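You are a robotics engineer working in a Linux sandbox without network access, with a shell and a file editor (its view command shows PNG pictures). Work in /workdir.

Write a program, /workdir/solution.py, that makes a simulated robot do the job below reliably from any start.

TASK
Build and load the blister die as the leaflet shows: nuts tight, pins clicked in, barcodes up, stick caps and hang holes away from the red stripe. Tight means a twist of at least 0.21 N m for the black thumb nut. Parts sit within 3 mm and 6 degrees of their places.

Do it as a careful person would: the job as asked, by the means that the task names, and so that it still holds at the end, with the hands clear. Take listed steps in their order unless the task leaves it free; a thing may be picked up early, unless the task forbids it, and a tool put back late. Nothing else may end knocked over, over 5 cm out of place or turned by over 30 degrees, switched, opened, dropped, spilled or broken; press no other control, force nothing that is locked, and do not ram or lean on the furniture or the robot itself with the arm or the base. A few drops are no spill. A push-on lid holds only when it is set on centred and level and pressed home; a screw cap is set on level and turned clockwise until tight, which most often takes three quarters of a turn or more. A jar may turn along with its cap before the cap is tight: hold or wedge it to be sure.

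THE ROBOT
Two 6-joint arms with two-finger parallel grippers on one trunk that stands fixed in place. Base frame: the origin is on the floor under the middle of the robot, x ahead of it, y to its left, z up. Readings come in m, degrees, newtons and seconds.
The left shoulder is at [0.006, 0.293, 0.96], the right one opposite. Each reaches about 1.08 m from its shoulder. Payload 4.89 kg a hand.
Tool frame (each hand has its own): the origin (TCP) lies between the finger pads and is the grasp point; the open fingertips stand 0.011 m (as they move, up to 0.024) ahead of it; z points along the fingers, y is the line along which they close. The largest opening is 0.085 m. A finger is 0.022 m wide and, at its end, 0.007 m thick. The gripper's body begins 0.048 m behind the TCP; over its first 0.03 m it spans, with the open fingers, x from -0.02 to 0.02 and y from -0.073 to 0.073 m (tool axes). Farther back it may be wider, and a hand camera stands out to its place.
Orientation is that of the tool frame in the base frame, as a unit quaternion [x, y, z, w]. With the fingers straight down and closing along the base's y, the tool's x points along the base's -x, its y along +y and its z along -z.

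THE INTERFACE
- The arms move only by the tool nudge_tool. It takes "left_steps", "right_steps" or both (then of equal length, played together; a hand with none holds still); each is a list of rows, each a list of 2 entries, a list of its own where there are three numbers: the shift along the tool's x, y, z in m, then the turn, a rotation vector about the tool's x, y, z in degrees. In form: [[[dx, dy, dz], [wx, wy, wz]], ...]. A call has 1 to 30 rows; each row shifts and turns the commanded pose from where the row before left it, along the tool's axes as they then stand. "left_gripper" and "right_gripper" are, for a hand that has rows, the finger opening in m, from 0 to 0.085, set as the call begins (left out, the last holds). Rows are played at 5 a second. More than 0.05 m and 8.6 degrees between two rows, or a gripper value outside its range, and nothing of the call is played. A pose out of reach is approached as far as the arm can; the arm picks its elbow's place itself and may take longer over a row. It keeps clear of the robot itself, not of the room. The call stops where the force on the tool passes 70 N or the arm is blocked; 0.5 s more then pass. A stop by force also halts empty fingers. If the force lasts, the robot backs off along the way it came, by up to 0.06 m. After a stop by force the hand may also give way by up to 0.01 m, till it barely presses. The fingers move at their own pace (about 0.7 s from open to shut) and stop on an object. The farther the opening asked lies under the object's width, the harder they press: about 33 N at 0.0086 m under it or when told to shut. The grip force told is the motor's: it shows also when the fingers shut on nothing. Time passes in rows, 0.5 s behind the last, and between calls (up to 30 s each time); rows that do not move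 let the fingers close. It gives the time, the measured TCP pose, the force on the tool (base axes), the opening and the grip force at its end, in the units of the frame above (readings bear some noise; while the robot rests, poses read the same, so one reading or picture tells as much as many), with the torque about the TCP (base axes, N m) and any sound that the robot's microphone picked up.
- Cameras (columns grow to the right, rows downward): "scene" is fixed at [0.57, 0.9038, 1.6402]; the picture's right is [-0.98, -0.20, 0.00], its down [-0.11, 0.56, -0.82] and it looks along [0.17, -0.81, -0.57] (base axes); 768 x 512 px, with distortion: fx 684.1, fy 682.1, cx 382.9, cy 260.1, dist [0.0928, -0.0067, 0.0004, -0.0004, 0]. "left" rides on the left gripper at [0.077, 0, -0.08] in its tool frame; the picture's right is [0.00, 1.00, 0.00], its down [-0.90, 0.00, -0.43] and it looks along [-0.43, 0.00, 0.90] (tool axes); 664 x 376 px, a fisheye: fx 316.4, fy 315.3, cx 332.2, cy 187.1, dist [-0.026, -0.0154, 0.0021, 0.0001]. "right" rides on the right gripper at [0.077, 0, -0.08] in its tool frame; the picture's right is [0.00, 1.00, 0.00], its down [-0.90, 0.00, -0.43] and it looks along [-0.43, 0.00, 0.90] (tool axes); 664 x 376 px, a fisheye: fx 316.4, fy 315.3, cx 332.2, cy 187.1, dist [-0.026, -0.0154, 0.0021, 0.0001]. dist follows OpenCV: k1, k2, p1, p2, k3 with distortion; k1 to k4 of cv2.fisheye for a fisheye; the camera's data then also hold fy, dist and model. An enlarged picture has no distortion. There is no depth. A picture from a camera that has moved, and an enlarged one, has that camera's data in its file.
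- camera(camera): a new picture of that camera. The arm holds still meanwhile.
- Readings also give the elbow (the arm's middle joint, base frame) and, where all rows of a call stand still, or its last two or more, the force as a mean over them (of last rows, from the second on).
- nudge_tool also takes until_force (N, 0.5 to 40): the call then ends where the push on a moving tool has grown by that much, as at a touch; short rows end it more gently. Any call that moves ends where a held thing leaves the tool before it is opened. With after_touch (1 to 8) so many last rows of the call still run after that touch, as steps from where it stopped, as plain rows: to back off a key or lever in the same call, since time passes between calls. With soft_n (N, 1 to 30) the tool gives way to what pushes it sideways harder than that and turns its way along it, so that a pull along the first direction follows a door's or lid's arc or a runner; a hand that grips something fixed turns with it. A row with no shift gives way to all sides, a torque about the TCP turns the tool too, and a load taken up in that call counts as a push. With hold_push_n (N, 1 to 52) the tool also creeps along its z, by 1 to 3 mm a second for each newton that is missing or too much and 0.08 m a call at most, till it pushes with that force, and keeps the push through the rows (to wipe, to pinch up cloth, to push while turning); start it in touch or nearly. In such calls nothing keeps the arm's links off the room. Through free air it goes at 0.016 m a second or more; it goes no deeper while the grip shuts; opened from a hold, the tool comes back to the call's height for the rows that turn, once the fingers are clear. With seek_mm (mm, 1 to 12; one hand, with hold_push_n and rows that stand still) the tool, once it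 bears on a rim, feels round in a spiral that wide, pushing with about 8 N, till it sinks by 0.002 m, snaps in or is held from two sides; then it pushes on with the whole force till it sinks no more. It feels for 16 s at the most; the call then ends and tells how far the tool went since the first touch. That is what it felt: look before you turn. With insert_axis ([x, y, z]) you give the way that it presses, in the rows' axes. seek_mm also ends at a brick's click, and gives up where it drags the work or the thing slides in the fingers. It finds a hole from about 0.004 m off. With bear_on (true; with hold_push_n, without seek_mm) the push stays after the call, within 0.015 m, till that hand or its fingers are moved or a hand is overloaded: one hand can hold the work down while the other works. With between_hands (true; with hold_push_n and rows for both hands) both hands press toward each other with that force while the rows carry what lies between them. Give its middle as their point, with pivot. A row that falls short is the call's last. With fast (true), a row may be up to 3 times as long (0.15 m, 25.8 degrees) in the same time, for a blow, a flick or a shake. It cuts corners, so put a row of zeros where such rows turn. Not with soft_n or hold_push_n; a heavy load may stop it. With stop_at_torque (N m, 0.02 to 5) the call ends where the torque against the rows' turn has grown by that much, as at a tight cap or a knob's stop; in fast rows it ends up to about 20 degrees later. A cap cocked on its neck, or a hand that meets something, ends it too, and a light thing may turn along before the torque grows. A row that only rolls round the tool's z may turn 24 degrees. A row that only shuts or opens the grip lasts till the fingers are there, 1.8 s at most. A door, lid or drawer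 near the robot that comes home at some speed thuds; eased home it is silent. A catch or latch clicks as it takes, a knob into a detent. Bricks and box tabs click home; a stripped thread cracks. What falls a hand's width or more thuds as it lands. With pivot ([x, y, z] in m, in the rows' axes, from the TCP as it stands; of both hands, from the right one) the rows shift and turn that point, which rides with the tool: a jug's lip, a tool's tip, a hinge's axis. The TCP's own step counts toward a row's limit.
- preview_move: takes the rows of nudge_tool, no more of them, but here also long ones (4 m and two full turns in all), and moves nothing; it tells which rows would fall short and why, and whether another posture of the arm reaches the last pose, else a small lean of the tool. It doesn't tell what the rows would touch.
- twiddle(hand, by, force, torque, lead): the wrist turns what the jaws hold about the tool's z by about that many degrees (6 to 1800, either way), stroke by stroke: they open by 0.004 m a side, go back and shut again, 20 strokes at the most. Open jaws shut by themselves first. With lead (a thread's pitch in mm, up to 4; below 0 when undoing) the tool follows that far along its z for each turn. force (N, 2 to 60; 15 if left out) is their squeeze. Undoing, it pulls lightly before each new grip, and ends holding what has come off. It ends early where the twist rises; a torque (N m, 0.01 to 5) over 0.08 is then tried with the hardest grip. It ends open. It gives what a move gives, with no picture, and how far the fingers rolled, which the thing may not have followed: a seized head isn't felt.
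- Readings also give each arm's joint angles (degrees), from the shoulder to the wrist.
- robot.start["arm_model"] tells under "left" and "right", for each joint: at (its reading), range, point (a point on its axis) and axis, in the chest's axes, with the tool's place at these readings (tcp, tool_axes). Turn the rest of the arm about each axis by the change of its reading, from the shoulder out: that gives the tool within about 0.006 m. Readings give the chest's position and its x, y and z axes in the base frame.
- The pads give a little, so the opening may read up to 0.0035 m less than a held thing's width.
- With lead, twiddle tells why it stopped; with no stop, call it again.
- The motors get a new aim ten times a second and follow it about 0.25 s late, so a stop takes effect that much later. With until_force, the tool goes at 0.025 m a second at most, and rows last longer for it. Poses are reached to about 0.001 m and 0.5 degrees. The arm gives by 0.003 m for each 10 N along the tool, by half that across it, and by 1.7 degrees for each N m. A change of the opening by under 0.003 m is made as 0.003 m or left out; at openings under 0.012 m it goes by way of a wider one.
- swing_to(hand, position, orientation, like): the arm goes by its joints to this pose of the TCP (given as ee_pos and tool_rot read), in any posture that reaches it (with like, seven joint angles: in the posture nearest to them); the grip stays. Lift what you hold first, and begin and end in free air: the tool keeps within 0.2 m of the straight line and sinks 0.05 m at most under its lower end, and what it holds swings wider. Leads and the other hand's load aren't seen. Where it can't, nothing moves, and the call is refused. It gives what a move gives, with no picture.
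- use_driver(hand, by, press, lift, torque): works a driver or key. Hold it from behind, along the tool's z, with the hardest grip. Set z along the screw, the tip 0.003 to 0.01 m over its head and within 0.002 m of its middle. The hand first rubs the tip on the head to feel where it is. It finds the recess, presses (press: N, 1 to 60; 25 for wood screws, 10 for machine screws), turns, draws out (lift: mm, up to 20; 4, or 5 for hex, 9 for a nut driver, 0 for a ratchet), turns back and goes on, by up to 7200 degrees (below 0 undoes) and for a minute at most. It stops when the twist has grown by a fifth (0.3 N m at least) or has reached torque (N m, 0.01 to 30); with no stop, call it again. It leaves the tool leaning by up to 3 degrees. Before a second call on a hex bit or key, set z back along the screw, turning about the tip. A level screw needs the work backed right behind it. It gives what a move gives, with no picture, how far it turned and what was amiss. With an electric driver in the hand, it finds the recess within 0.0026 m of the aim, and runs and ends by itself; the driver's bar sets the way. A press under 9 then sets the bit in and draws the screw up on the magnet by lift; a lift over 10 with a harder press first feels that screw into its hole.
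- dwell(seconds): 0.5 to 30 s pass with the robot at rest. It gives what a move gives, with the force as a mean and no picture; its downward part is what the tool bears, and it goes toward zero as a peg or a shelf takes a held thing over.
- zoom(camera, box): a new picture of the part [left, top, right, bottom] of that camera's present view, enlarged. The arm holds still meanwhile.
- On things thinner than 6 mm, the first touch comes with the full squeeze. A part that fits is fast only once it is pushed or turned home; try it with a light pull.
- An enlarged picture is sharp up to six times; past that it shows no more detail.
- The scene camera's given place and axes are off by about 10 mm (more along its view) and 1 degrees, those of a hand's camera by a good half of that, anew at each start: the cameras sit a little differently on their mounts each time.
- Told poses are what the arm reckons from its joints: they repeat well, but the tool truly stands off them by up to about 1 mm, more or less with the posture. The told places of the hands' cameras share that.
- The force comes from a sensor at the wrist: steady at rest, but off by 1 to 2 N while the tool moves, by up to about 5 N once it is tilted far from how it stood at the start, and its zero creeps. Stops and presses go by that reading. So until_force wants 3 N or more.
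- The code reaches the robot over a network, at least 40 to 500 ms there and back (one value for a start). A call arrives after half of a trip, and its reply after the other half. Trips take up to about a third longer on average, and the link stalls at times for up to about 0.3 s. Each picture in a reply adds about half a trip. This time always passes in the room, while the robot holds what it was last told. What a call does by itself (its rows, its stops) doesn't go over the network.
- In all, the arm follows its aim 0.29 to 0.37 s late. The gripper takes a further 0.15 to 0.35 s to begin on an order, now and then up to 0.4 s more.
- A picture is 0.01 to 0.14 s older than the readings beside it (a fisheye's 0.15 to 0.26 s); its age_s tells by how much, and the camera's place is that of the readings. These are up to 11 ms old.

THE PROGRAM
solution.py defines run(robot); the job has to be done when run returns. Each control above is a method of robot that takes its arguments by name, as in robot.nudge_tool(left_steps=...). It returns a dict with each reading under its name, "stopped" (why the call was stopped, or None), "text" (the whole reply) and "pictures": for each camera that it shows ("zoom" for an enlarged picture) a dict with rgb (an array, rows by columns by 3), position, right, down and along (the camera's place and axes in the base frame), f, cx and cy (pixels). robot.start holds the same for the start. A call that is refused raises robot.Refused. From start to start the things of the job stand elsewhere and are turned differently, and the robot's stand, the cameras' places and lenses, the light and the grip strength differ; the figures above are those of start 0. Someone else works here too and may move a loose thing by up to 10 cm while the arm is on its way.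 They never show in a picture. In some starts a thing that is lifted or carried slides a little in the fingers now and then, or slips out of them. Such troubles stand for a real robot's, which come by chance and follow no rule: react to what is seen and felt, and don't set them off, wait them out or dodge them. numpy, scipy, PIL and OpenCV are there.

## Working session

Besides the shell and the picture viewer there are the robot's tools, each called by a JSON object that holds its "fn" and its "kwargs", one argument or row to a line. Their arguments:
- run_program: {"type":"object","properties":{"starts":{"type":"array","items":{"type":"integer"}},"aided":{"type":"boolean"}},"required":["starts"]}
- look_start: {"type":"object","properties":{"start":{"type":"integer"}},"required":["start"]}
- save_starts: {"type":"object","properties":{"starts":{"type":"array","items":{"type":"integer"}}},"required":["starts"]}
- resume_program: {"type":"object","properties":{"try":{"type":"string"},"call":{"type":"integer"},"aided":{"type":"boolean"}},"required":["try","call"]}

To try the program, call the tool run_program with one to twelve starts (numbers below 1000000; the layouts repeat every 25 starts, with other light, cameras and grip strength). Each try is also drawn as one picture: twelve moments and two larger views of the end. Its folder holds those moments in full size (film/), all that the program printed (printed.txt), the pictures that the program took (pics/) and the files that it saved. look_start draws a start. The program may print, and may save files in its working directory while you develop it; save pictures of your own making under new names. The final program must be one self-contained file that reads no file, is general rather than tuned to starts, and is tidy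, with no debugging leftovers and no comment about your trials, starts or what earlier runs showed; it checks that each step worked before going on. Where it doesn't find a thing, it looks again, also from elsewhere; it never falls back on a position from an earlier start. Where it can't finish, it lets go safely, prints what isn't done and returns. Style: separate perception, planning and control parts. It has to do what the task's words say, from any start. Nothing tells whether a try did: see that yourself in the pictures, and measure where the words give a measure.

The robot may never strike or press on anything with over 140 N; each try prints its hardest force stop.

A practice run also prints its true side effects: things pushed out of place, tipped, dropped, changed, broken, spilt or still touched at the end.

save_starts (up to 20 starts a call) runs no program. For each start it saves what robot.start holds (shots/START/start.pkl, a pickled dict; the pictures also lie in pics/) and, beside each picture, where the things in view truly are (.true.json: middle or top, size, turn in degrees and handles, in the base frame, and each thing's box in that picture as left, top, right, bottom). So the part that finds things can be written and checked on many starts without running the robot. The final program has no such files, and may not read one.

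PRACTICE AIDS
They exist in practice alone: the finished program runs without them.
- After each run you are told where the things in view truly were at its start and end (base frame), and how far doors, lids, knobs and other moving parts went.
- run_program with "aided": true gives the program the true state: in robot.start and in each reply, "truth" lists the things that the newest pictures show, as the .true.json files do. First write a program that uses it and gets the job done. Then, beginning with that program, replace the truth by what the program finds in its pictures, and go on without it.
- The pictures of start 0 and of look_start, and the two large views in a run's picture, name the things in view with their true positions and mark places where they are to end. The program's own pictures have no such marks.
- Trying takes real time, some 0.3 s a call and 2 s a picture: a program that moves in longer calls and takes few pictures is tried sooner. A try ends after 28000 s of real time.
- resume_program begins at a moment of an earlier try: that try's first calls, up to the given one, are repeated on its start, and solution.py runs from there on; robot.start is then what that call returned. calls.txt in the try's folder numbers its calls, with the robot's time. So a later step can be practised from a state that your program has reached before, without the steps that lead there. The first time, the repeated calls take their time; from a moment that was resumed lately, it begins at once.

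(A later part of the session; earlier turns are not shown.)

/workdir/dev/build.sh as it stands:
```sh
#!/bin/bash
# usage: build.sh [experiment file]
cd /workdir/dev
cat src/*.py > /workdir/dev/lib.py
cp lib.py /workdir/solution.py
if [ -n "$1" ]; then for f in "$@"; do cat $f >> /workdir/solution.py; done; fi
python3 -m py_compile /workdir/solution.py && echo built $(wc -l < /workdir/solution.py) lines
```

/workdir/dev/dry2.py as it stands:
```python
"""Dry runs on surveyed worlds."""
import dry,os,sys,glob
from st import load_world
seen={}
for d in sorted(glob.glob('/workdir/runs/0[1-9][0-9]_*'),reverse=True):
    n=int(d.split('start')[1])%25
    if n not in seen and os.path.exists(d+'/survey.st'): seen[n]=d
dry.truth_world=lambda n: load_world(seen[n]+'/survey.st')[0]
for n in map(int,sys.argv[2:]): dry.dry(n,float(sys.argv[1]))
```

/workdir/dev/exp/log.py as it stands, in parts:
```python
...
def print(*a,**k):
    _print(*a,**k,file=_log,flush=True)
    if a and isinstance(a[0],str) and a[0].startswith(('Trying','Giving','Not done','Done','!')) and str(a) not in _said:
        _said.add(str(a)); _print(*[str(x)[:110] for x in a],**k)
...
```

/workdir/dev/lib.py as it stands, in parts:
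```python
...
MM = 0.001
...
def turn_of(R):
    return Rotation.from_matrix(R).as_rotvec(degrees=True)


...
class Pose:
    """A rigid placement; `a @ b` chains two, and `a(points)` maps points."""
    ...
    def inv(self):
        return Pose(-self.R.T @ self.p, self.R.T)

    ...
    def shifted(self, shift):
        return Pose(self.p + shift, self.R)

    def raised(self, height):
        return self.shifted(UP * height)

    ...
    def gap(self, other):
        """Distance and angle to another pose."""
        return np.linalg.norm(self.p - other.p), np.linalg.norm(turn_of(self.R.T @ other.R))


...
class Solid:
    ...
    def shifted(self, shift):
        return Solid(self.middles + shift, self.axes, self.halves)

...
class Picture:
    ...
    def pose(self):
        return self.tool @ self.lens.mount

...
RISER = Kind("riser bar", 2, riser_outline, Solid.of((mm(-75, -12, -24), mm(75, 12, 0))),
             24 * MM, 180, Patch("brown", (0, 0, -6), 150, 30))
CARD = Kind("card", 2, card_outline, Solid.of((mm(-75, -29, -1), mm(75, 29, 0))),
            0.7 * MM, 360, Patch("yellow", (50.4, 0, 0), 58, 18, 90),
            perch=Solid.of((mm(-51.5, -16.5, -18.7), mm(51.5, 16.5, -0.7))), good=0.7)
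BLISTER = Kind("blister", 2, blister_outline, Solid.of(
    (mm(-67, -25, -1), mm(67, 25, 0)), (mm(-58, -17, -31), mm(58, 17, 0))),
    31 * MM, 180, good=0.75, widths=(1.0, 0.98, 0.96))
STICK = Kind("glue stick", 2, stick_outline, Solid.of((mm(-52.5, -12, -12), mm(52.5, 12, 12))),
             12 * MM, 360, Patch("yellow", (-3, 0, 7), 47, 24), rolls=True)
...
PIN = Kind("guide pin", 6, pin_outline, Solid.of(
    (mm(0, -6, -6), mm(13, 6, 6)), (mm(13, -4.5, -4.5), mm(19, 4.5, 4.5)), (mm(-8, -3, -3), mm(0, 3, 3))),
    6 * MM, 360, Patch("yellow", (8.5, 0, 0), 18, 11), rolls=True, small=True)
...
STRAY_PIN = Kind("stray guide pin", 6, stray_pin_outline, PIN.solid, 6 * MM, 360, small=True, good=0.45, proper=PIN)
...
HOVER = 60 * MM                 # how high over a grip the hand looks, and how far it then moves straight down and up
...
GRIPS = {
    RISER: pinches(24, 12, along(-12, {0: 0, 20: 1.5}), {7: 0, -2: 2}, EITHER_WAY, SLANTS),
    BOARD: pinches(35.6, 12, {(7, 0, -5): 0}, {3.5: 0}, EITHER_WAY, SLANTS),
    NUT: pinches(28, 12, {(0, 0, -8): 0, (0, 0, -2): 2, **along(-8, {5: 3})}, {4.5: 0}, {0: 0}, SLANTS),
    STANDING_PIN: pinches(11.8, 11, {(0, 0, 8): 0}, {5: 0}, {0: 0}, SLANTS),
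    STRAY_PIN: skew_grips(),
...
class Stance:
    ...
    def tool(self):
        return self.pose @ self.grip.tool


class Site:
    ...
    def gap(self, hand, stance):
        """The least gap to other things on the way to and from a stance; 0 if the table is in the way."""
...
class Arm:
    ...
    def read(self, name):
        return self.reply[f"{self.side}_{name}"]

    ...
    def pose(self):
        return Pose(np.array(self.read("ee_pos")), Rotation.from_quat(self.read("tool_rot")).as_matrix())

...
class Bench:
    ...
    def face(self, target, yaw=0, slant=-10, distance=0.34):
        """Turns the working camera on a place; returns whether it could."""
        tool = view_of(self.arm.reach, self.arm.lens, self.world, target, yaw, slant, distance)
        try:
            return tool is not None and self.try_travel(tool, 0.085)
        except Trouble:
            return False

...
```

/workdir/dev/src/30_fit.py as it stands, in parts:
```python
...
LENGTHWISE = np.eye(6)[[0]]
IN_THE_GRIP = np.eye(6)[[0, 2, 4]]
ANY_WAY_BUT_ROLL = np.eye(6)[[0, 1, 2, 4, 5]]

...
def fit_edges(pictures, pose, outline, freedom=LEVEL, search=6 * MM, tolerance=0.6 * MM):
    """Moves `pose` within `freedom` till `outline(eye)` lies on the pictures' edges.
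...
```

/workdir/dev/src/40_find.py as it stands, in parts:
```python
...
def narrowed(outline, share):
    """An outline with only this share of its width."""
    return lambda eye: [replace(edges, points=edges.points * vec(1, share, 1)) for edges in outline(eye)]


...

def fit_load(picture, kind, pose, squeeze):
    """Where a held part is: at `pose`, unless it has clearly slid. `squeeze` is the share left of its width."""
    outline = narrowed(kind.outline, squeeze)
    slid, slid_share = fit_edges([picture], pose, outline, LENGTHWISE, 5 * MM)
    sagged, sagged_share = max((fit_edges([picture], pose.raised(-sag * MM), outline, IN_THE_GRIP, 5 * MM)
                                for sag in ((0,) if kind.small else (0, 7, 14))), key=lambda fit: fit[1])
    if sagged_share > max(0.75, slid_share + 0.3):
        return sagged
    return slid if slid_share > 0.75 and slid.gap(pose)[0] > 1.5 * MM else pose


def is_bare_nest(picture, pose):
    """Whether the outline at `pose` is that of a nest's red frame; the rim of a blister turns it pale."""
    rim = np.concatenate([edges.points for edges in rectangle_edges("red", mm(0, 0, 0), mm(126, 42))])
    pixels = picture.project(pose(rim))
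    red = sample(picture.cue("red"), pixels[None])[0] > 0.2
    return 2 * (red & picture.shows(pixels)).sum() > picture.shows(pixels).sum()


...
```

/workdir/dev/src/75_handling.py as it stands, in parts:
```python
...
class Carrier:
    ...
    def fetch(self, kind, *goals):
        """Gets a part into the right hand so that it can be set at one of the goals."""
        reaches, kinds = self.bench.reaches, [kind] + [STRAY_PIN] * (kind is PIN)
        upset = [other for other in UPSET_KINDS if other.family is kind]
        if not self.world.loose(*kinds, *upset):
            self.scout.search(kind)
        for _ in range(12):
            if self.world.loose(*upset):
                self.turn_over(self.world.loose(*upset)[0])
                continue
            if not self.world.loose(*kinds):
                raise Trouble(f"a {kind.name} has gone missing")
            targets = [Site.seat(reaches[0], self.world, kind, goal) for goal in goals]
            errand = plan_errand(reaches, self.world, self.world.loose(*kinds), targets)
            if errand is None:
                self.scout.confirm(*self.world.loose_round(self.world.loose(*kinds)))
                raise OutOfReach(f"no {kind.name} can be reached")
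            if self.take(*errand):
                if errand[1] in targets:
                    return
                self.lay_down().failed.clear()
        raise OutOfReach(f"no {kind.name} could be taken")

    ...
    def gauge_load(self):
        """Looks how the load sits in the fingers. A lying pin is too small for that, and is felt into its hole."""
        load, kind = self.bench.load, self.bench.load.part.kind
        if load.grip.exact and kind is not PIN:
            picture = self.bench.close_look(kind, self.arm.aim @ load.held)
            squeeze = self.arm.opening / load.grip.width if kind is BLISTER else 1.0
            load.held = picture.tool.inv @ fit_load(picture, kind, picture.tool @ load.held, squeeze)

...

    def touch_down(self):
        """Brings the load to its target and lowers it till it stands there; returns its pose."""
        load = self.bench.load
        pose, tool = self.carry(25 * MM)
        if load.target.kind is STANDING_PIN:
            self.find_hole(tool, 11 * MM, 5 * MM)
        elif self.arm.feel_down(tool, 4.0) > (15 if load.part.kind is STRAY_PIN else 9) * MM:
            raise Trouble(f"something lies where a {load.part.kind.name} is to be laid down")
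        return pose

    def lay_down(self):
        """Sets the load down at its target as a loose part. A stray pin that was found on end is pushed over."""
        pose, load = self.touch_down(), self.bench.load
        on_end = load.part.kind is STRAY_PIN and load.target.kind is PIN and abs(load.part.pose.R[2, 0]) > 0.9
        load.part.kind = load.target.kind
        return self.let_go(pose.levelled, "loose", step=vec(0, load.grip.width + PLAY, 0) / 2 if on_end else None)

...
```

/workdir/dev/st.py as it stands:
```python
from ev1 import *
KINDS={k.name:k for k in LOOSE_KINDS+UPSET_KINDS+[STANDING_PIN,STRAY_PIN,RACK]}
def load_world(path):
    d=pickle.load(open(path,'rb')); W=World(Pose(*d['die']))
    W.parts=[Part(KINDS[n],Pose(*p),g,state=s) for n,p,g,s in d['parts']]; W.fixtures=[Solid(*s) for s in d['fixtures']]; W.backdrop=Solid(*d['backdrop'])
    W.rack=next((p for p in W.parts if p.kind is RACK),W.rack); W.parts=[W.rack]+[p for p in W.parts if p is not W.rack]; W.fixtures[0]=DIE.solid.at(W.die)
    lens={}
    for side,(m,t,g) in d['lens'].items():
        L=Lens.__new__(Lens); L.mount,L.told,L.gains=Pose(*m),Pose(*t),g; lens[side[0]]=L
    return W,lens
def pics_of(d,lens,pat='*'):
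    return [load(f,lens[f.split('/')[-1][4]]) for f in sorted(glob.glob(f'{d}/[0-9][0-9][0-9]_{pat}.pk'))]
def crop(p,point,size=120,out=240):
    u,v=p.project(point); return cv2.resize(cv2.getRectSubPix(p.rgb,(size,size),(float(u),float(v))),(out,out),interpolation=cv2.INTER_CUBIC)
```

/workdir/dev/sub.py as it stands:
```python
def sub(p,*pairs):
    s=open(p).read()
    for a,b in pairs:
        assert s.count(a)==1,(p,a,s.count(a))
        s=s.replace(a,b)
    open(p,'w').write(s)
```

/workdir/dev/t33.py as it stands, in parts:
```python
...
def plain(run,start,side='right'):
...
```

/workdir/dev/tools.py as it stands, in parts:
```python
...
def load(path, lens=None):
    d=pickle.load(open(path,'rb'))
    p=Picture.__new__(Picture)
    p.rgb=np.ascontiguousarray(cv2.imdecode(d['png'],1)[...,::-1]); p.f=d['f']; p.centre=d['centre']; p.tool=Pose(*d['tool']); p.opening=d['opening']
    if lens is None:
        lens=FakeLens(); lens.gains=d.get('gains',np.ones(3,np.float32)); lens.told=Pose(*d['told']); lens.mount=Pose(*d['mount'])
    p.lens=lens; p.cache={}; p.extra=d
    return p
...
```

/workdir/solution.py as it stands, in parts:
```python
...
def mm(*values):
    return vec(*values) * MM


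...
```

```bash
cd /workdir/dev; cat > t37.py <<'EOF'
import pickle, numpy as np
np.set_printoptions(precision=2,suppress=True,linewidth=200)
rows=pickle.load(open('/tmp/l1.pkl','rb'))+pickle.load(open('/tmp/l2.pkl','rb'))
F=lambda t:'(%5.1f %4.1f %5.1f %5.1f %.2f)'%tuple(t)
for k in sorted({r[1] for r in rows}):
    print(k)
    for f,kk,a in rows:
        if kk!=k: continue
        a=np.array(a)
        old = 'sag' if a[1,4]>max(0.75,a[0,4]+0.3) else 'slid' if a[0,4]>0.75 and abs(a[0,0])>1.5 else '-'
        big=np.linalg.norm(a[3,[0,2]])>3.5 and (k!='glue stick' or a[3,4]>a[2,4]+0.12) or abs(a[2,0])>(2.5 if k!='glue stick' else 4) or a[4,4]>a[3,4]+0.12 or a[3,4]<0.55
        if big or (old=='sag' and k!='card' and k!='nest board'): print('  ',f[14:-7],'%-4s'%old,'xy',F(a[2]),'xyz',F(a[3]),'xyzp',F(a[4]), 'xzp', F(a[1]) if old=='sag' else '')
EOF
python3 t37.py
```

```text
blister
   035_start300/139 -    xy ( -0.4 -1.4   0.0   0.0 0.42) xyz (  0.4  0.0  -5.0   0.0 0.66) xyzp (  0.4  0.0  -4.9  -0.3 0.66) xzp 
   035_start300/143 -    xy (  0.5  1.3   0.0   0.0 0.65) xyz (  3.5 -2.0 -20.6   0.0 0.67) xyzp (  0.6  1.3  -1.1   0.2 0.66) xzp 
   035_start308/119 -    xy ( -0.4  1.6   0.0   0.0 0.65) xyz (  2.8 -2.3 -20.8   0.0 0.67) xyzp (  2.7 -2.3 -21.1   0.7 0.68) xzp 
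   035_start321/127 -    xy (  1.4  0.7   0.0   0.0 0.55) xyz (  3.4 -3.7 -16.5   0.0 0.69) xyzp (  3.3 -3.7 -16.5   0.4 0.72) xzp 
   035_start322/126 -    xy (  2.9  0.7   0.0   0.0 0.72) xyz (  2.8  0.6  -1.1   0.0 0.75) xyzp (  2.8  0.6  -1.1   0.2 0.75) xzp 
   031_start124/092 -    xy ( -0.3 -1.7   0.0   0.0 0.54) xyz (  2.5  3.0 -17.5   0.0 0.69) xyzp (  2.3  3.0 -17.8   0.9 0.70) xzp 
   032_start204/103 -    xy ( -0.4  1.2   0.0   0.0 0.68) xyz (  1.3 -3.4 -16.5   0.0 0.69) xyzp ( -0.5  1.3   0.8  -0.1 0.68) xzp 
   032_start207/105 -    xy (  0.4  0.2   0.0   0.0 0.47) xyz (  0.4  0.1  -0.1   0.0 0.47) xyzp (  1.4 -0.4   0.3  -3.4 0.72) xzp 
card
   034_start217/121 sag  xy ( -0.6 -0.2   0.0   0.0 0.56) xyz ( -0.6 -0.9   3.1   0.0 0.73) xyzp ( -0.7 -0.1   1.6  -2.3 0.96) xzp ( -0.7 -0.0   1.6  -2.2 0.98)
   031_start111/133 -    xy ( -1.1  0.5   0.0   0.0 0.79) xyz (  0.3 -0.1  -1.6   0.0 0.80) xyzp ( -0.4 -0.5  -2.5  -1.6 0.97) xzp 
   031_start118/138 sag  xy (  0.9  1.3   0.0   0.0 0.66) xyz (  0.9  0.1  -3.6   0.0 1.00) xyzp (  0.9  0.1  -3.5  -0.2 0.99) xzp (  0.9  0.0  -3.5  -0.1 1.00)
   032_start203/130 -    xy ( -2.9 -0.6   0.0   0.0 1.00) xyz ( -2.9 -0.6   0.2   0.0 0.99) xyzp ( -2.9 -0.6   0.2  -0.0 0.99) xzp 
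flipped thumb nut
glue stick
   034_start215/119 -    xy (  1.7 -0.9   0.0   0.0 0.76) xyz ( -6.8  0.3   6.6   0.0 0.60) xyzp ( -3.5 -0.6   6.8   9.8 0.76) xzp 
   034_start219/120 -    xy (  3.4  0.7   0.0   0.0 0.65) xyz ( -6.8 -0.0   6.3   0.0 0.83) xyzp ( -9.5 -0.1   7.3  -2.2 0.78) xzp 
   034_start227/122 -    xy ( -7.7  1.3   0.0   0.0 0.62) xyz (-11.7  1.4   3.5   0.0 0.72) xyzp ( -6.4  0.9   1.4   9.0 0.81) xzp 
   034_start227/123 -    xy ( -1.2  1.1   0.0   0.0 0.80) xyz (  6.2  0.5  -6.4   0.0 1.00) xyzp (  6.5  0.5  -6.6   0.4 1.00) xzp 
   034_start235/123 -    xy (  5.5  0.6   0.0   0.0 0.87) xyz ( -3.9  1.6   8.4   0.0 0.76) xyzp ( -4.0  0.5  11.1  10.8 0.82) xzp 
   034_start237/130 sag  xy ( -1.9  0.7   0.0   0.0 0.70) xyz (  4.6  0.7  -5.3   0.0 0.78) xyzp (  4.9  0.6  -5.3   1.5 0.76) xzp (  2.7  0.0   1.4  17.2 0.77)
   035_start300/151 slid xy ( -5.1 -0.0   0.0   0.0 0.77) xyz (-14.2 -1.5   8.4   0.0 0.67) xyzp (  5.0  1.0  -8.5   2.0 0.79) xzp 
   035_start308/127 sag  xy ( -0.4  1.1   0.0   0.0 0.70) xyz ( -9.6 -0.2   9.5   0.0 0.90) xyzp ( -2.8 -0.2   5.1   5.5 0.94) xzp ( -2.8  0.0   4.9   5.5 0.94)
   035_start308/131 sag  xy (  0.5  0.7   0.0   0.0 0.57) xyz (-11.1 -1.0  11.8   0.0 0.82) xyzp ( -3.6 -1.0   7.0   5.9 0.83) xzp ( -1.5  0.0   3.2   2.3 0.89)
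   035_start314/121 -    xy (  1.4 -0.5   0.0   0.0 0.86) xyz ( -4.0  0.2   4.6   0.0 0.68) xyzp ( -1.1 -0.7   4.6   9.2 0.84) xzp 
   035_start318/125 -    xy ( -4.0 -1.0   0.0   0.0 0.74) xyz ( -0.7 -1.2  -3.0   0.0 0.85) xyzp (  1.3 -1.2  -4.4   2.0 0.92) xzp 
   035_start321/139 -    xy ( -1.4  0.2   0.0   0.0 0.75) xyz ( -8.1  0.3   5.6   0.0 0.91) xyzp ( -0.4  0.3   0.8   6.2 0.82) xzp 
   035_start322/130 -    xy ( -4.1 -0.5   0.0   0.0 0.71) xyz ( -8.8 -1.3   4.2   0.0 0.75) xyzp (-13.7 -1.0  10.6   9.0 0.78) xzp 
   035_start322/134 -    xy ( -1.5 -1.1   0.0   0.0 0.62) xyz (  3.6 -0.8   8.1   0.0 0.89) xyzp (  3.7 -0.8   5.2  -4.3 0.91) xzp 
   035_start324/118 -    xy (  0.7  0.2   0.0   0.0 0.58) xyz ( -7.3 -1.3   8.6   0.0 0.71) xyzp ( -1.5 -1.3   4.8   4.9 0.94) xzp 
   035_start324/122 -    xy (  1.6 -1.8   0.0   0.0 0.35) xyz ( -9.0 -0.4  12.7   0.0 0.75) xyzp (-11.0  0.7   3.9  25.5 0.56) xzp 
   031_start108/117 slid xy (  3.3 -0.7   0.0   0.0 0.75) xyz ( -2.2 -1.1   4.4   0.0 0.98) xyzp (  3.3 -1.0   1.0   4.0 0.88) xzp 
   031_start111/121 -    xy ( -1.5 -0.2   0.0   0.0 0.73) xyz ( -5.5 -0.5   3.1   0.0 0.91) xyzp (  2.3 -0.5  -1.5   6.0 0.82) xzp 
   031_start118/134 -    xy (  0.7 -0.4   0.0   0.0 0.59) xyz ( -2.7  0.0   3.5   0.0 0.95) xyzp ( -1.9  0.1   3.0   0.7 0.83) xzp 
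   031_start122/135 -    xy ( -3.7  0.8   0.0   0.0 0.58) xyz (  0.6  0.6   6.9   0.0 0.93) xyzp (  0.7  0.6   5.0  -2.8 0.91) xzp 
   032_start204/107 -    xy ( -0.9 -0.2   0.0   0.0 0.64) xyz (  5.6 -0.4  -5.5   0.0 0.87) xyzp (  6.5 -0.5  -5.7   2.0 0.89) xzp 
   032_start206/111 -    xy ( -3.4 -0.0   0.0   0.0 0.69) xyz (  2.4 -0.2  -4.5   0.0 0.85) xyzp (  3.4 -0.3  -4.7   1.9 0.86) xzp 
   032_start220/111 -    xy ( -4.0  0.6   0.0   0.0 0.60) xyz (-12.2 -0.9  -5.1   0.0 0.66) xyzp (-10.9  1.1   6.6  -0.6 0.70) xzp 
nest board
   031_start121/093 sag  xy (  1.1 -1.2   0.0   0.0 0.52) xyz (  0.2 -0.4  -4.7   0.0 1.00) xyzp (  0.2 -0.5  -4.7  -0.1 1.00) xzp (  0.1  0.0  -4.9  -0.3 1.00)
riser bar
   034_start216/060 -    xy ( -3.3  0.5   0.0   0.0 0.71) xyz ( -2.7  0.3   1.1   0.0 0.83) xyzp ( -2.7  0.3   1.0  -0.3 0.79) xzp 
   034_start237/075 -    xy (  3.0  0.9   0.0   0.0 0.77) xyz (  2.8  0.8  -0.6   0.0 0.86) xyzp (  2.6  0.8  -0.6   1.0 0.85) xzp 
   035_start316/085 sag  xy ( -1.3 -0.3   0.0   0.0 0.51) xyz ( -1.6 -0.1  -1.8   0.0 0.89) xyzp ( -1.3 -0.1  -1.5   0.8 0.89) xzp ( -1.4  0.0  -1.6   0.5 0.88)
   035_start321/086 sag  xy ( -1.0  0.2   0.0   0.0 0.64) xyz ( -0.8 -0.0  -1.7   0.0 0.96) xyzp ( -0.9  0.0  -1.7  -0.2 0.95) xzp ( -0.9  0.0  -1.6  -0.1 0.94)
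   031_start121/085 sag  xy ( -0.4 -1.0   0.0   0.0 0.32) xyz ( -0.5 -0.1  -6.9   0.0 0.89) xyzp ( -0.5 -0.1  -7.0   0.0 0.92) xzp ( -0.5  0.0  -7.0   0.1 0.93)
   032_start201/069 -    xy (  0.5  1.1   0.0   0.0 0.67) xyz (  0.4  1.3   1.1   0.0 0.69) xyzp (  0.2  1.0   1.4  -3.3 0.82) xzp 
   032_start209/055 sag  xy ( -0.4 -0.2   0.0   0.0 0.37) xyz ( -1.1  0.1  -3.0   0.0 0.90) xyzp ( -1.1  0.2  -2.8  -0.4 0.91) xzp ( -1.2 -0.0  -2.7  -0.4 0.96)
   032_start209/061 -    xy ( -0.1 -0.4   0.0   0.0 0.62) xyz (  0.0 -0.1   1.6   0.0 0.70) xyzp ( -0.3 -0.4   1.9  -2.5 0.85) xzp 
standing guide pin
   034_start213/116 -    xy ( -0.3  1.2   0.0   0.0 1.00) xyz ( -8.4  2.1  11.1   0.0 0.77) xyzp (  0.0  0.0   0.0   0.0 0.00) xzp 
   034_start215/095 -    xy ( -0.5  0.3   0.0   0.0 0.88) xyz ( -6.1 -0.3   7.3   0.0 0.81) xyzp ( -3.7 -1.4   2.6  12.9 0.68) xzp 
   034_start235/099 sag  xy ( -1.5 -0.9   0.0   0.0 1.00) xyz ( -0.7 -0.9  -1.1   0.0 1.00) xyzp ( -0.7 -0.9  -1.1  -0.4 0.00) xzp ( -5.0 -0.0   5.7  -6.0 1.00)
   034_start237/106 -    xy (  0.4  0.7   0.0   0.0 0.64) xyz ( -2.8  1.1   4.6   0.0 1.00) xyzp (  0.0  0.0   0.0   0.0 0.00) xzp 
   035_start313/091 -    xy ( -3.1 -1.8   0.0   0.0 0.81) xyz ( -0.6 -1.3  -3.0   0.0 1.00) xyzp ( -1.3 -1.4  -2.1  -1.1 0.94) xzp 
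   035_start314/097 -    xy ( -0.5 -0.7   0.0   0.0 0.94) xyz ( -7.5 -0.6  10.5   0.0 0.79) xyzp ( -3.3 -0.6   3.9   5.3 0.00) xzp 
   035_start316/129 sag  xy ( -2.5  1.4   0.0   0.0 1.00) xyz ( -1.2  1.3  -1.9   0.0 1.00) xyzp (  0.0  0.0   0.0   0.0 0.00) xzp (  2.8  0.0  -9.3   9.3 0.88)
   035_start322/093 -    xy ( -0.4 -0.1   0.0   0.0 0.50) xyz (  2.4  0.1  -3.5   0.0 0.48) xyzp (  3.8  0.1  -6.3   7.5 0.48) xzp 
   035_start322/109 -    xy (  0.3 -0.3   0.0   0.0 0.67) xyz ( -3.0 -0.1   4.8   0.0 0.80) xyzp (  0.0  0.0   0.0   0.0 0.00) xzp 
   031_start110/098 -    xy ( -0.9 -0.3   0.0   0.0 0.94) xyz ( -3.8  0.3   4.2   0.0 0.94) xyzp ( -2.4 -0.7   1.5   5.6 0.82) xzp 
   031_start111/094 -    xy ( -0.8 -0.3   0.0   0.0 1.00) xyz ( -9.5 -0.0  12.5   0.0 0.79) xyzp ( -4.0 -0.1   4.2   6.3 0.00) xzp 
   032_start200/083 sag  xy (  0.6 -1.1   0.0   0.0 1.00) xyz ( -0.9 -1.0   2.1   0.0 1.00) xyzp (  0.0 -1.0   0.4   2.3 1.00) xzp ( -5.4  0.0   9.3  -6.6 0.93)
   032_start200/091 sag  xy ( -0.6 -1.1   0.0   0.0 1.00) xyz ( -0.0 -1.1  -0.7   0.0 1.00) xyzp (  0.1 -1.1  -0.9   0.1 0.00) xzp ( -6.4 -0.0   9.5  -9.8 1.00)
   032_start206/083 -    xy ( -0.5  0.4   0.0   0.0 1.00) xyz ( -7.9 -0.3  10.6   0.0 0.79) xyzp ( -4.2 -0.5   4.9   5.8 0.00) xzp 
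   032_start209/086 slid xy ( -1.9  0.8   0.0   0.0 1.00) xyz ( -5.9  0.1   5.4   0.0 0.86) xyzp ( -3.9  0.5   2.4   4.8 0.00) xzp 
thumb nut
   034_start223/076 -    xy ( -0.8 -1.7   0.0   0.0 0.66) xyz ( -0.7 -1.6  -3.7   0.0 0.65) xyzp ( -0.7 -1.6  -3.8  -1.6 0.65) xzp 
   034_start230/076 -    xy ( -2.9 -0.0   0.0   0.0 0.72) xyz ( -1.2  0.1  -1.9   0.0 0.76) xyzp (  0.7  0.2  -4.3  -3.7 0.71) xzp 
   031_start111/078 -    xy ( -9.1 -0.2   0.0   0.0 0.30) xyz (  4.6 -0.5  -8.0   0.0 0.39) xyzp ( -3.4 -1.9  -3.1   3.4 0.42) xzp 
   031_start124/065 slid xy (  2.8 -0.2   0.0   0.0 0.78) xyz (  1.3 -0.2   1.9   0.0 0.75) xyzp (  2.1 -0.2   0.9  -1.6 0.71) xzp 
   032_start209/052 -    xy ( -7.3  2.2   0.0   0.0 0.42) xyz (  2.0  1.8  -5.5   0.0 0.43) xyzp (  2.3  2.5  -5.8  -1.0 0.45) xzp 
   032_start209/072 -    xy (  3.1  0.3   0.0   0.0 0.65) xyz (  0.8  0.3   2.4   0.0 0.64) xyzp (  2.0  0.3   1.1  -2.9 0.65) xzp 
thumb nut on its rim
```

```bash
cd /workdir/dev; PYTHONPATH=. python3 - <<'EOF'
from sub import sub
sub('src/30_fit.py',("IN_THE_GRIP = np.eye(6)[[0, 2, 4]]\n","FLAT_SHIFT, ANY_SHIFT, SHIFT_AND_TIP = np.eye(6)[[0, 1]], np.eye(6)[[0, 1, 2]], np.eye(6)[[0, 1, 2, 4]]\n"))
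s=open('src/40_find.py').read()
a=s.index("def fit_load"); b=s.index("def is_bare_nest")
s=s[:a]+'''def fit_load(picture, kind, pose, squeeze):
    """Where a held part is: at `pose`, unless it has clearly slid. `squeeze` is the share left of its width.

    The pads keep it in their middle, though the picture may show it a little to one side."""
    def fit(freedom, sag=0):
        return fit_edges([picture], pose.raised(-sag * MM), narrowed(kind.outline, squeeze), freedom, 5 * MM)

    best, least = None, max(0.6, fit(FLAT_SHIFT)[1] + 0.3)
    sags = (0, 7, 14) if kind is RISER else (0,)
    for (freedom, doubt), sag in product(((ANY_SHIFT, 0.0), (SHIFT_AND_TIP, 0.1)), sags):
        sagged, share = fit(freedom, sag)
        if share - doubt > least and sagged.p[2] < pose.p[2] + 2 * MM:
            best, least = sagged.shifted(-pose.inv(sagged.p)[1] * pose.R[:, 1]), share - doubt
    slid, share = fit(LENGTHWISE)
    return best or (slid if share > 0.75 and slid.gap(pose)[0] > 1.5 * MM else pose)


'''+s[b:]
open('src/40_find.py','w').write(s)
sub('src/75_handling.py',
('''        """Looks how the load sits in the fingers. A lying pin is too small for that, and is felt into its hole."""''',
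 '''        """Looks how the load sits in the fingers. They hide too much of a lying pin or a stick for that."""'''),
("if load.grip.exact and kind is not PIN:","if load.grip.exact and kind is not PIN and kind is not STICK:"),
('''    def touch_down(self):
        """Brings the load to its target and lowers it till it stands there; returns its pose."""''',
'''    def touch_down(self, leeway=9 * MM):
        """Brings the load to its target and lowers it till it stands, `leeway` early at most; returns its pose."""'''),
("> (15 if load.part.kind is STRAY_PIN else 9) * MM:","> max(leeway, 15 * MM * (load.part.kind is STRAY_PIN)):"),
('''    def lay_down(self):''','''    def lay_down(self, leeway=9 * MM):'''),
("pose, load = self.touch_down(), self.bench.load","pose, load = self.touch_down(leeway), self.bench.load"),
('''            self.lay_down()
            if self.bench.face(aimed_at):''','''            self.lay_down(leeway=HOVER)
            if self.bench.face(aimed_at):'''))
EOF
grep -n "IN_THE_GRIP" src/*.py exp/log.py dry2.py; grep -n "lay_down\|touch_down" exp/log.py dry2.py; ./build.sh; cat > t38.py <<'EOF'
from st import *
import sys
def old(picture, kind, pose, squeeze):
    outline = narrowed(kind.outline, squeeze)
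    slid, slid_share = fit_edges([picture], pose, outline, LENGTHWISE, 5 * MM)
    sagged, sagged_share = max((fit_edges([picture], pose.raised(-sag * MM), outline, np.eye(6)[[0,2,4]], 5 * MM)
                                for sag in ((0,) if kind.small else (0, 7, 14))), key=lambda fit: fit[1])
    if sagged_share > max(0.75, slid_share + 0.3): return sagged
    return slid if slid_share > 0.75 and slid.gap(pose)[0] > 1.5 * MM else pose
if __name__=='__main__':
  rows=pickle.load(open(sys.argv[1],'rb')); F=lambda q:'(%5.1f %4.1f %5.1f %5.1f)'%(*(q.p*1000),turn_of(q.R)[1])
  for f,k,_ in rows:
    kind=KINDS[k]
    if kind is STICK: continue
    p=load(f); pose=Pose(*p.extra['pose']); sq=p.opening/GRIPS[kind][0].width if kind is BLISTER else 1.0
    a,b=old(p,kind,pose,sq),fit_load(p,kind,pose,sq)
    if a.gap(b)[0]>0.3*MM: print('%-18s'%k,f[14:-7],'old',F(pose.inv@a),'new',F(pose.inv@b))
EOF
(python3 t38.py /tmp/l1.pkl & python3 t38.py /tmp/l2.pkl; wait) | sort
```

```text
exp/log.py:72:wrap_method(Carrier,'lay_down',before=lambda c: print('lay down at',D(c.bench.load.target.pose.p)))
built 2467 lines
blister            034_start223/111 old (  0.0  0.0   0.0   0.0) new (  1.1  0.0  -1.7   0.0)
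card               031_start114/118 old (  1.9 -0.0  -3.4  -1.8) new (  1.5  0.0  -1.8   0.0)
card               031_start121/150 old (  1.0  0.0   1.9   0.4) new (  1.2  0.0   1.5   0.0)
card               032_start207/117 old (  0.9  0.0   2.0  -0.7) new (  0.0  0.0   0.0   0.0)
card               032_start209/126 old (  0.0  0.0   0.0   0.0) new (  0.1  0.0   1.2   0.0)
card               034_start217/121 old ( -0.7 -0.0   1.6  -2.2) new (  0.0  0.0   0.0   0.0)
card               034_start217/125 old ( -0.6  0.0   0.4  -1.6) new ( -0.6  0.0   1.4   0.0)
card               034_start219/124 old (  0.2  0.0   1.1  -1.3) new (  0.2  0.0   1.9   0.0)
card               034_start223/123 old ( -0.6  0.0   1.2   0.3) new (  0.0  0.0   0.0   0.0)
card               034_start223/127 old (  0.0  0.0   0.0   0.0) new (  1.0  0.0  -1.1   0.0)
card               034_start227/135 old (  0.0  0.0   0.0   0.0) new (  0.7  0.0   1.7   0.0)
card               034_start230/131 old ( -2.2  0.0   2.0  -0.3) new (  0.0  0.0   0.0   0.0)
card               035_start308/139 old (  0.8  0.0   5.2   1.3) new (  0.0  0.0   0.0   0.0)
card               035_start313/127 old (  0.5  0.0   0.9  -0.2) new (  0.0  0.0   0.0   0.0)
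card               035_start314/129 old ( -0.9  0.0  -2.1   1.3) new ( -1.1  0.0  -3.2   0.0)
card               035_start314/133 old (  0.0  0.0   0.0   0.0) new (  0.3  0.0  -0.9   0.0)
nest board         031_start108/062 old (  0.0  0.0   0.0   0.0) new (  0.3  0.0  -1.6   0.0)
nest board         034_start213/098 old (  0.0  0.0   0.0   0.0) new (  0.2 -0.0  -1.5   0.0)
nest board         034_start219/071 old ( -0.8  0.0   1.9  -0.1) new (  0.0  0.0   0.0   0.0)
riser bar          031_start108/058 old (  0.0  0.0   0.0   0.0) new (  0.5  0.0  -2.3   0.0)
riser bar          031_start114/060 old (  0.0  0.0   0.0   0.0) new (  0.0  0.0  -2.4   0.0)
riser bar          031_start114/064 old (  0.0  0.0   0.0   0.0) new ( -0.6  0.0  -2.5   0.0)
riser bar          032_start204/054 old (  0.0  0.0   0.0   0.0) new (  1.1 -0.0  -2.8   0.0)
riser bar          032_start209/055 old ( -1.2 -0.0  -2.7  -0.4) new ( -1.1  0.0  -3.0   0.0)
riser bar          034_start215/069 old (  0.0  0.0   0.0   0.0) new (  1.1 -0.0  -2.9   0.0)
riser bar          034_start216/064 old (  0.0  0.0   0.0   0.0) new (  1.9  0.0  -2.3   0.0)
riser bar          034_start217/061 old (  0.0  0.0   0.0   0.0) new ( -0.1  0.0  -1.2   0.0)
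riser bar          034_start223/065 old (  0.0  0.0   0.0   0.0) new (  0.9  0.0  -2.0   0.0)
riser bar          035_start313/066 old (  0.0  0.0   0.0   0.0) new ( -1.6  0.0  -1.9   0.0)
riser bar          035_start321/082 old (  0.0  0.0   0.0   0.0) new (  1.1  0.0  -2.4   0.0)
standing guide pin 032_start200/083 old ( -5.4  0.0   9.3  -6.6) new (  0.0  0.0   0.0   0.0)
standing guide pin 032_start200/091 old ( -6.4 -0.0   9.5  -9.8) new (  0.0  0.0   0.0   0.0)
standing guide pin 034_start235/099 old ( -5.0 -0.0   5.7  -6.0) new (  0.0  0.0   0.0   0.0)
standing guide pin 035_start316/129 old (  2.8  0.0  -9.3   9.3) new (  0.0  0.0   0.0   0.0)
```

{"fn": "save_starts", "kwargs": {
  "starts": [402,406,420,404]
}}

```text
shots/402: start.pkl, pics/000_scene.true.json, pics/000_right.true.json, pics/000_left.true.json
shots/406: start.pkl, pics/000_scene.true.json, pics/000_right.true.json, pics/000_left.true.json
shots/420: start.pkl, pics/000_scene.true.json, pics/000_right.true.json, pics/000_left.true.json
shots/404: start.pkl, pics/000_scene.true.json, pics/000_right.true.json, pics/000_left.true.json
```

```bash
cd /workdir/dev; PYTHONPATH=. python3 - <<'EOF'
from sub import sub
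sub('src/40_find.py',("sagged.p[2] < pose.p[2] + 2 * MM","sagged.p[2] < pose.p[2] - 2.5 * MM"))
EOF
./build.sh; (python3 t38.py /tmp/l1.pkl & python3 t38.py /tmp/l2.pkl; wait) | sort | grep -v "new (  0.0  0.0   0.0   0.0)"; cat > t39.py <<'EOF'
from t33 import *
from t38 import old
F=lambda q:'(%5.1f %4.1f %5.1f %5.1f)'%(*(q.p*1000),turn_of(q.R)[1])
def probe(get,i,kind,opening,seen):
    q=get(i,opening); s=get(seen,opening+0.008)
    cands=[g.tool.inv for g in GRIPS[kind] if abs((q.tool@g.tool.inv).R[2,2])>0.998]
    sq=opening/GRIPS[kind][0].width if kind is BLISTER else 1
    o=narrowed(kind.outline,sq)
    sc=[(fit_edges([q],q.tool@h,o,SHIFT_AND_TIP,5*MM),h) for h in cands]
    (fp,sh),h=max(sc,key=lambda t:t[0][1]-20*t[0][0].gap(q.tool@t[1])[0]); pose=q.tool@h
    print(i,kind.name,'held',(h.p*1000).round(1),'lean',round(q.tool.lean),'free',F(pose.inv@fp),round(sh,2),'old',F(pose.inv@old(q,kind,pose,sq)),'new',F(pose.inv@fit_load(q,kind,pose,sq)))
lens,die,get=plain('038_start433',433)
for i in (85,86,87,93): probe(get,i,RISER,0.0235,84)
lens,die,get=plain('037_start402',402)
for i in (132,133,137,141): probe(get,i,CARD,0.057,i-1)
lens,die,get=plain('037_start406',406)
for i in (140,144,145,149): probe(get,i,CARD,0.057,i-1)
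EOF
python3 t39.py
```

```text
built 2467 lines
card               035_start314/129 old ( -0.9  0.0  -2.1   1.3) new ( -1.1  0.0  -3.2   0.0)
riser bar          031_start114/060 old (  0.0  0.0   0.0   0.0) new ( -0.1  0.0  -2.7  -0.8)
riser bar          031_start114/064 old (  0.0  0.0   0.0   0.0) new ( -0.6  0.0  -2.5   0.0)
riser bar          032_start204/054 old (  0.0  0.0   0.0   0.0) new (  1.1 -0.0  -2.8   0.0)
riser bar          032_start209/055 old ( -1.2 -0.0  -2.7  -0.4) new ( -1.1  0.0  -3.0   0.0)
riser bar          034_start215/069 old (  0.0  0.0   0.0   0.0) new (  1.1 -0.0  -2.9   0.0)
3 die [ 0.8068 -0.2003  0.752 ] -0.14051813059966659 0.0008404125259416608 mount shift [-7.1711  5.4915  2.4068]
85 riser bar held [ 0.   0.  13.9] lean 1 free ( -0.7 -0.6  -7.6   2.9) 0.83 old (  0.0  0.0   0.0   0.0) new ( -0.0  0.0  -6.7   0.0)
86 riser bar held [ 0.   0.  13.9] lean 0 free ( -0.3  0.7  -5.5  -0.3) 0.93 old (  0.0  0.0   0.0   0.0) new ( -0.2  0.0  -5.6   0.0)
87 riser bar held [ 0.   0.  13.9] lean 0 free ( -0.3  0.7  -5.5  -0.3) 0.97 old (  0.0  0.0   0.0   0.0) new ( -0.2  0.0  -5.6   0.0)
93 riser bar held [ 0.   0.  13.9] lean 0 free ( -0.2  0.7  -5.5  -0.3) 0.96 old (  0.0  0.0   0.0   0.0) new ( -0.2  0.0  -5.5   0.0)
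3 die [ 0.8056 -0.251   0.752 ] -0.05280557406541489 0.00035538626546864545 mount shift [  7.097   -6.1683 -10.3769]
132 card held [ 0.   0.  13.4] lean 0 free ( -0.0 -0.9  -0.4  -0.4) 1.0 old (  0.0  0.0   0.0   0.0) new (  0.0  0.0   0.0   0.0)
133 card held [ 0.   0.  13.4] lean 0 free (  0.1 -0.8  -0.5   1.6) 1.0 old (  0.0  0.0   0.0   0.0) new (  0.0  0.0   0.0   0.0)
137 card held [ 0.1  0.  15.2] lean 10 free ( -0.3 -0.7  -0.9   0.1) 1.0 old (  0.0  0.0   0.0   0.0) new (  0.0  0.0   0.0   0.0)
141 card held [-14.8   0.   17.8] lean 10 free (  2.1 -0.9  -0.6  -0.0) 0.8 old (  0.0  0.0   0.0   0.0) new (  0.0  0.0   0.0   0.0)
3 die [ 0.8069 -0.2009  0.752 ] 0.016905397937380506 0.0002649109293298565 mount shift [-6.0372 -6.7715  3.7808]
140 card held [ 0.   0.  13.4] lean 0 free (  0.2 -0.4   0.1  -0.0) 0.99 old (  0.0  0.0   0.0   0.0) new (  0.0  0.0   0.0   0.0)
144 card held [ 0.   0.  13.4] lean 0 free ( -1.3 -0.5   0.3   0.1) 0.98 old (  0.0  0.0   0.0   0.0) new (  0.0  0.0   0.0   0.0)
145 card held [ 0.   0.  13.4] lean 0 free ( -1.3 -0.6   0.2  -0.5) 0.91 old (  0.0  0.0   0.0   0.0) new (  0.0  0.0   0.0   0.0)
149 card held [-0.1  0.  15.2] lean 10 free ( -1.5 -0.8  -0.8   0.4) 0.87 old ( -1.2  0.0  -1.9  -0.6) new (  0.0  0.0   0.0   0.0)
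```

```bash
cd /workdir/dev; PYTHONPATH=. python3 - <<'EOF'
from sub import sub
sub('src/75_handling.py',
('''    def touch_down(self, leeway=9 * MM):
        """Brings the load to its target and lowers it till it stands, `leeway` early at most; returns its pose."""''',
'''    def touch_down(self, strict=True):
        """Brings the load to its target and lowers it till it stands there; returns its pose.

        Unless `strict`, an early touch is no trouble: a load that has slid hangs low in the fingers."""'''),
("> max(leeway, 15 * MM * (load.part.kind is STRAY_PIN)):","> (15 if load.part.kind is STRAY_PIN else 9) * MM and strict:"),
('''    def lay_down(self, leeway=9 * MM):''','''    def lay_down(self, strict=True):'''),
("self.touch_down(leeway)","self.touch_down(strict)"),
("self.lay_down(leeway=HOVER)","self.lay_down(strict=False)"))
EOF
./build.sh; awk 'length>120' /workdir/solution.py | wc -l; diff -r src snaps/src_036; cat > t40.py <<'EOF'
from t33 import *
lens,die,get=plain('038_start433',433)
for i in (85,86,87,93):
    q=get(i,0.0235); g=GRIPS[RISER]
    held=min((x.tool.inv for x in g), key=lambda h: np.linalg.norm(h.p-mm(0.26,0,4.9))+h.gap(g[0].tool.inv)[1]*1e-3)
    pose=q.tool@held; d=pose.inv@fit_load(q,RISER,pose,1.0); print((d.p*1000).round(1),turn_of(d.R).round(1))
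EOF
python3 t40.py; (timeout 200 python3 dry2.py 0.05 8 | tail -4 & timeout 200 python3 dry2.py 0.1 13 | tail -4; wait)
```

```text
built 2469 lines
0
diff -r src/30_fit.py snaps/src_036/30_fit.py
144c144
< FLAT_SHIFT, ANY_SHIFT, SHIFT_AND_TIP = np.eye(6)[[0, 1]], np.eye(6)[[0, 1, 2]], np.eye(6)[[0, 1, 2, 4]]
---
> IN_THE_GRIP = np.eye(6)[[0, 2, 4]]
diff -r src/40_find.py snaps/src_036/40_find.py
108,121c108,115
<     """Where a held part is: at `pose`, unless it has clearly slid. `squeeze` is the share left of its width.
< 
<     The pads keep it in their middle, though the picture may show it a little to one side."""
<     def fit(freedom, sag=0):
<         return fit_edges([picture], pose.raised(-sag * MM), narrowed(kind.outline, squeeze), freedom, 5 * MM)
< 
<     best, least = None, max(0.6, fit(FLAT_SHIFT)[1] + 0.3)
<     sags = (0, 7, 14) if kind is RISER else (0,)
<     for (freedom, doubt), sag in product(((ANY_SHIFT, 0.0), (SHIFT_AND_TIP, 0.1)), sags):
<         sagged, share = fit(freedom, sag)
<         if share - doubt > least and sagged.p[2] < pose.p[2] - 2.5 * MM:
<             best, least = sagged.shifted(-pose.inv(sagged.p)[1] * pose.R[:, 1]), share - doubt
<     slid, share = fit(LENGTHWISE)
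<     return best or (slid if share > 0.75 and slid.gap(pose)[0] > 1.5 * MM else pose)
---
>     """Where a held part is: at `pose`, unless it has clearly slid. `squeeze` is the share left of its width."""
>     outline = narrowed(kind.outline, squeeze)
>     slid, slid_share = fit_edges([picture], pose, outline, LENGTHWISE, 5 * MM)
>     sagged, sagged_share = max((fit_edges([picture], pose.raised(-sag * MM), outline, IN_THE_GRIP, 5 * MM)
>                                 for sag in ((0,) if kind.small else (0, 7, 14))), key=lambda fit: fit[1])
>     if sagged_share > max(0.75, slid_share + 0.3):
>         return sagged
>     return slid if slid_share > 0.75 and slid.gap(pose)[0] > 1.5 * MM else pose
diff -r src/75_handling.py snaps/src_036/75_handling.py
131c131
<         """Looks how the load sits in the fingers. They hide too much of a lying pin or a stick for that."""
---
>         """Looks how the load sits in the fingers. A lying pin is too small for that, and is felt into its hole."""
133c133
<         if load.grip.exact and kind is not PIN and kind is not STICK:
---
>         if load.grip.exact and kind is not PIN:
177,180c177,178
<     def touch_down(self, strict=True):
<         """Brings the load to its target and lowers it till it stands there; returns its pose.
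< 
<         Unless `strict`, an early touch is no trouble: a load that has slid hangs low in the fingers."""
---
>     def touch_down(self):
>         """Brings the load to its target and lowers it till it stands there; returns its pose."""
185c183
<         elif self.arm.feel_down(tool, 4.0) > (15 if load.part.kind is STRAY_PIN else 9) * MM and strict:
---
>         elif self.arm.feel_down(tool, 4.0) > (15 if load.part.kind is STRAY_PIN else 9) * MM:
189c187
<     def lay_down(self, strict=True):
---
>     def lay_down(self):
191c189
<         pose, load = self.touch_down(strict), self.bench.load
---
>         pose, load = self.touch_down(), self.bench.load
218c216
<             self.lay_down(strict=False)
---
>             self.lay_down()
3 die [ 0.8068 -0.2003  0.752 ] -0.14051813059966659 0.0008404125259416608 mount shift [-7.1711  5.4915  2.4068]
[  0.    0.  -15.7] [0. 0. 0.]
[ -0.2  -0.  -14.6] [0. 0. 0.]
[ -0.2   0.  -14.6] [0. 0. 0.]
[ -0.2   0.  -14.5] [0. 0. 0.]
Trying again: a standing guide pin has slipped out of the fingers
   drop at [-163.  -85.    6.] stray guide pin
Trying again: a guide pin has slipped out of the fingers
8 undone [] sim 1458s calls 748 cpu 50s hits [(597, -3), (597, -3), (597, -3), (597, -3), (599, -3), (599, -3)] []
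Trying again: a card has slipped out of the fingers
Trying again: a card has slipped out of the fingers
Trying again: a card has slipped out of the fingers
13 undone [] sim 1773s calls 919 cpu 58s hits [(330, -4), (330, -4), (330, -4), (330, -4), (332, -4), (332, -4)] []
```

{"fn": "run_program", "kwargs": {
  "starts": [433]
}}

```text
start 433: the program ran to its end; ended at 1298 s after 975 calls; force stops 0; side effects: none; picture: runs/041_start433/film.png
truly, at the start (base frame, m): nest board middle [0.874, 0.121, 0.765], turned -78.0 degrees; riser bar middle [0.628, 0.157, 0.752], turned 1.0 degrees; trial blister middle [0.686, -0.392, 0.755], turned -95.0 degrees; trial glue stick middle [0.824, -0.635, 0.752], turned 159.0 degrees; trial card middle [0.867, -0.437, 0.758], turned -105.0 degrees; riser bar middle [0.677, 0.189, 0.752], turned 179.0 degrees; trial blister middle [0.638, -0.519, 0.755], turned -26.0 degrees; trial glue stick middle [0.653, -0.646, 0.752], turned 111.0 degrees; trial card middle [0.953, -0.542, 0.758], turned -96.0 degrees; guide pin middle [0.579, 0.15, 0.746], turned -66.0 degrees; guide pin middle [0.947, -0.34, 0.746], turned 31.0 degrees; guide pin middle [0.983, -0.132, 0.746], turned -87.0 degrees; guide pin middle [0.714, -0.225, 0.746], turned 97.0 degrees; guide pin middle [0.78, -0.535, 0.746], turned -10.0 degrees; guide pin middle [0.922, -0.215, 0.746], turned -145.0 degrees; black thumb nut middle [0.724, -0.047, 0.748], turned -11.0 degrees
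truly, at the end (base frame, m): nest board middle [0.811, -0.199, 0.781], turned -90.0 degrees; riser bar middle [0.805, -0.096, 0.764], turned -90.0 degrees; trial blister middle [0.806, -0.235, 0.772], turned -91.0 degrees; trial glue stick middle [0.805, -0.237, 0.772], turned -91.0 degrees; trial card middle [0.805, -0.234, 0.788], turned -90.0 degrees; riser bar middle [0.806, -0.303, 0.764], turned 90.0 degrees; trial blister middle [0.805, -0.162, 0.772], turned -90.0 degrees; trial glue stick middle [0.807, -0.163, 0.772], turned -90.0 degrees; trial card middle [0.805, -0.163, 0.788], turned -90.0 degrees; guide pin middle [0.887, -0.235, 0.793], turned 114.0 degrees; guide pin middle [0.76, -0.199, 0.792], turned 142.0 degrees; guide pin middle [0.85, -0.199, 0.792], turned 119.0 degrees; guide pin middle [0.76, -0.271, 0.793], turned 178.0 degrees; guide pin middle [0.76, -0.128, 0.792], turned 164.0 degrees; guide pin middle [0.887, -0.163, 0.792], turned 46.0 degrees; black thumb nut middle [0.805, -0.096, 0.794], turned -71.0 degrees
Trying again: the right arm was stopped in row 2 (right hand): the held thing left the tool; the commanded pose is now the measured one
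Done: the die is built and loaded.
```

```bash
cd /workdir; ls -d runs/0[34][0-9]_* | tail -14; ls -la --time-style=full-iso runs/041_start433 | head; ls -lt --time-style=full-iso runs/041_start433/pics | sed -n '2p;$p'; ls -ld --time-style=full-iso runs/038_start4*; uptime; ps aux --sort=-%cpu | head -5; cmp solution.py runs/041_start433/solution.py && echo same
```

```text
runs/037_start409
runs/037_start410
runs/037_start412
runs/038_start415
runs/038_start417
runs/038_start419
runs/038_start420
runs/038_start423
runs/038_start433
runs/038_start436
runs/038_start438
runs/038_start446
runs/038_start449
runs/041_start433
total 1708
drwxr-xr-x   4 agent agent    4096 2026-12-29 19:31:50.384833644 +0000 .
drwxr-xr-x 143 agent agent    4096 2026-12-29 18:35:34.280985261 +0000 ..
-rw-r--r--   1 agent agent   21841 1970-01-01 00:00:00.000000000 +0000 calls.txt
drwxr-xr-x   2 agent agent    4096 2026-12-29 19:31:50.280833649 +0000 film
-rw-r--r--   1 agent agent 1571419 1970-01-01 00:00:00.000000000 +0000 film.png
drwxr-xr-x   2 agent agent   12288 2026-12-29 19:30:39.050048330 +0000 pics
-rw-r--r--   1 agent agent     171 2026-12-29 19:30:44.581899491 +0000 printed.txt
-rw-r--r--   1 agent agent  120120 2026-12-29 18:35:34.287841853 +0000 solution.py
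-rw-r--r-- 1 agent agent    271 1970-01-01 00:00:00.000000000 +0000 000_left.json
-rw-r--r-- 1 agent agent 619226 1970-01-01 00:00:00.000000000 +0000 995_zoom.png
drwxr-xr-x 4 agent agent 4096 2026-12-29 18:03:24.865071909 +0000 runs/038_start415
drwxr-xr-x 4 agent agent 4096 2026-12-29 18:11:38.469049742 +0000 runs/038_start417
drwxr-xr-x 4 agent agent 4096 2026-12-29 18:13:03.193045937 +0000 runs/038_start419
drwxr-xr-x 4 agent agent 4096 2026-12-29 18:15:08.081040329 +0000 runs/038_start420
drwxr-xr-x 4 agent agent 4096 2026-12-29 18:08:39.297057788 +0000 runs/038_start423
drwxr-xr-x 4 agent agent 4096 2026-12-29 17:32:47.573154420 +0000 runs/038_start433
drwxr-xr-x 4 agent agent 4096 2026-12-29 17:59:57.357081228 +0000 runs/038_start436
drwxr-xr-x 4 agent agent 4096 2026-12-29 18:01:05.297078177 +0000 runs/038_start438
drwxr-xr-x 4 agent agent 4096 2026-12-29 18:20:05.453026974 +0000 runs/038_start446
drwxr-xr-x 4 agent agent 4096 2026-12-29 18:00:27.685079866 +0000 runs/038_start449
 19:39:17 up 12:23,  0 users,  load average: 0.00, 0.00, 0.00
USER       PID %CPU %MEM    VSZ   RSS TTY      STAT START   TIME COMMAND
root      3558  0.7  0.0      0     0 ?        I    12:01   3:33 [kdamond.0]
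root         1  0.6  0.3  65764 13372 ?        S<Ll 07:15   4:51 /process_api --firecracker-init --addr 0.0.0.0:2024 --max-ws-buffer-size 32768 --block-local-connections --log-vsock-port 5002 --control-vsock-port 5001 --listen-vsock-port 2024 --tcp-readiness-only --auth-required
root        15  0.0  0.0      0     0 ?        I    07:15   0:03 [rcu_preempt]
same
```

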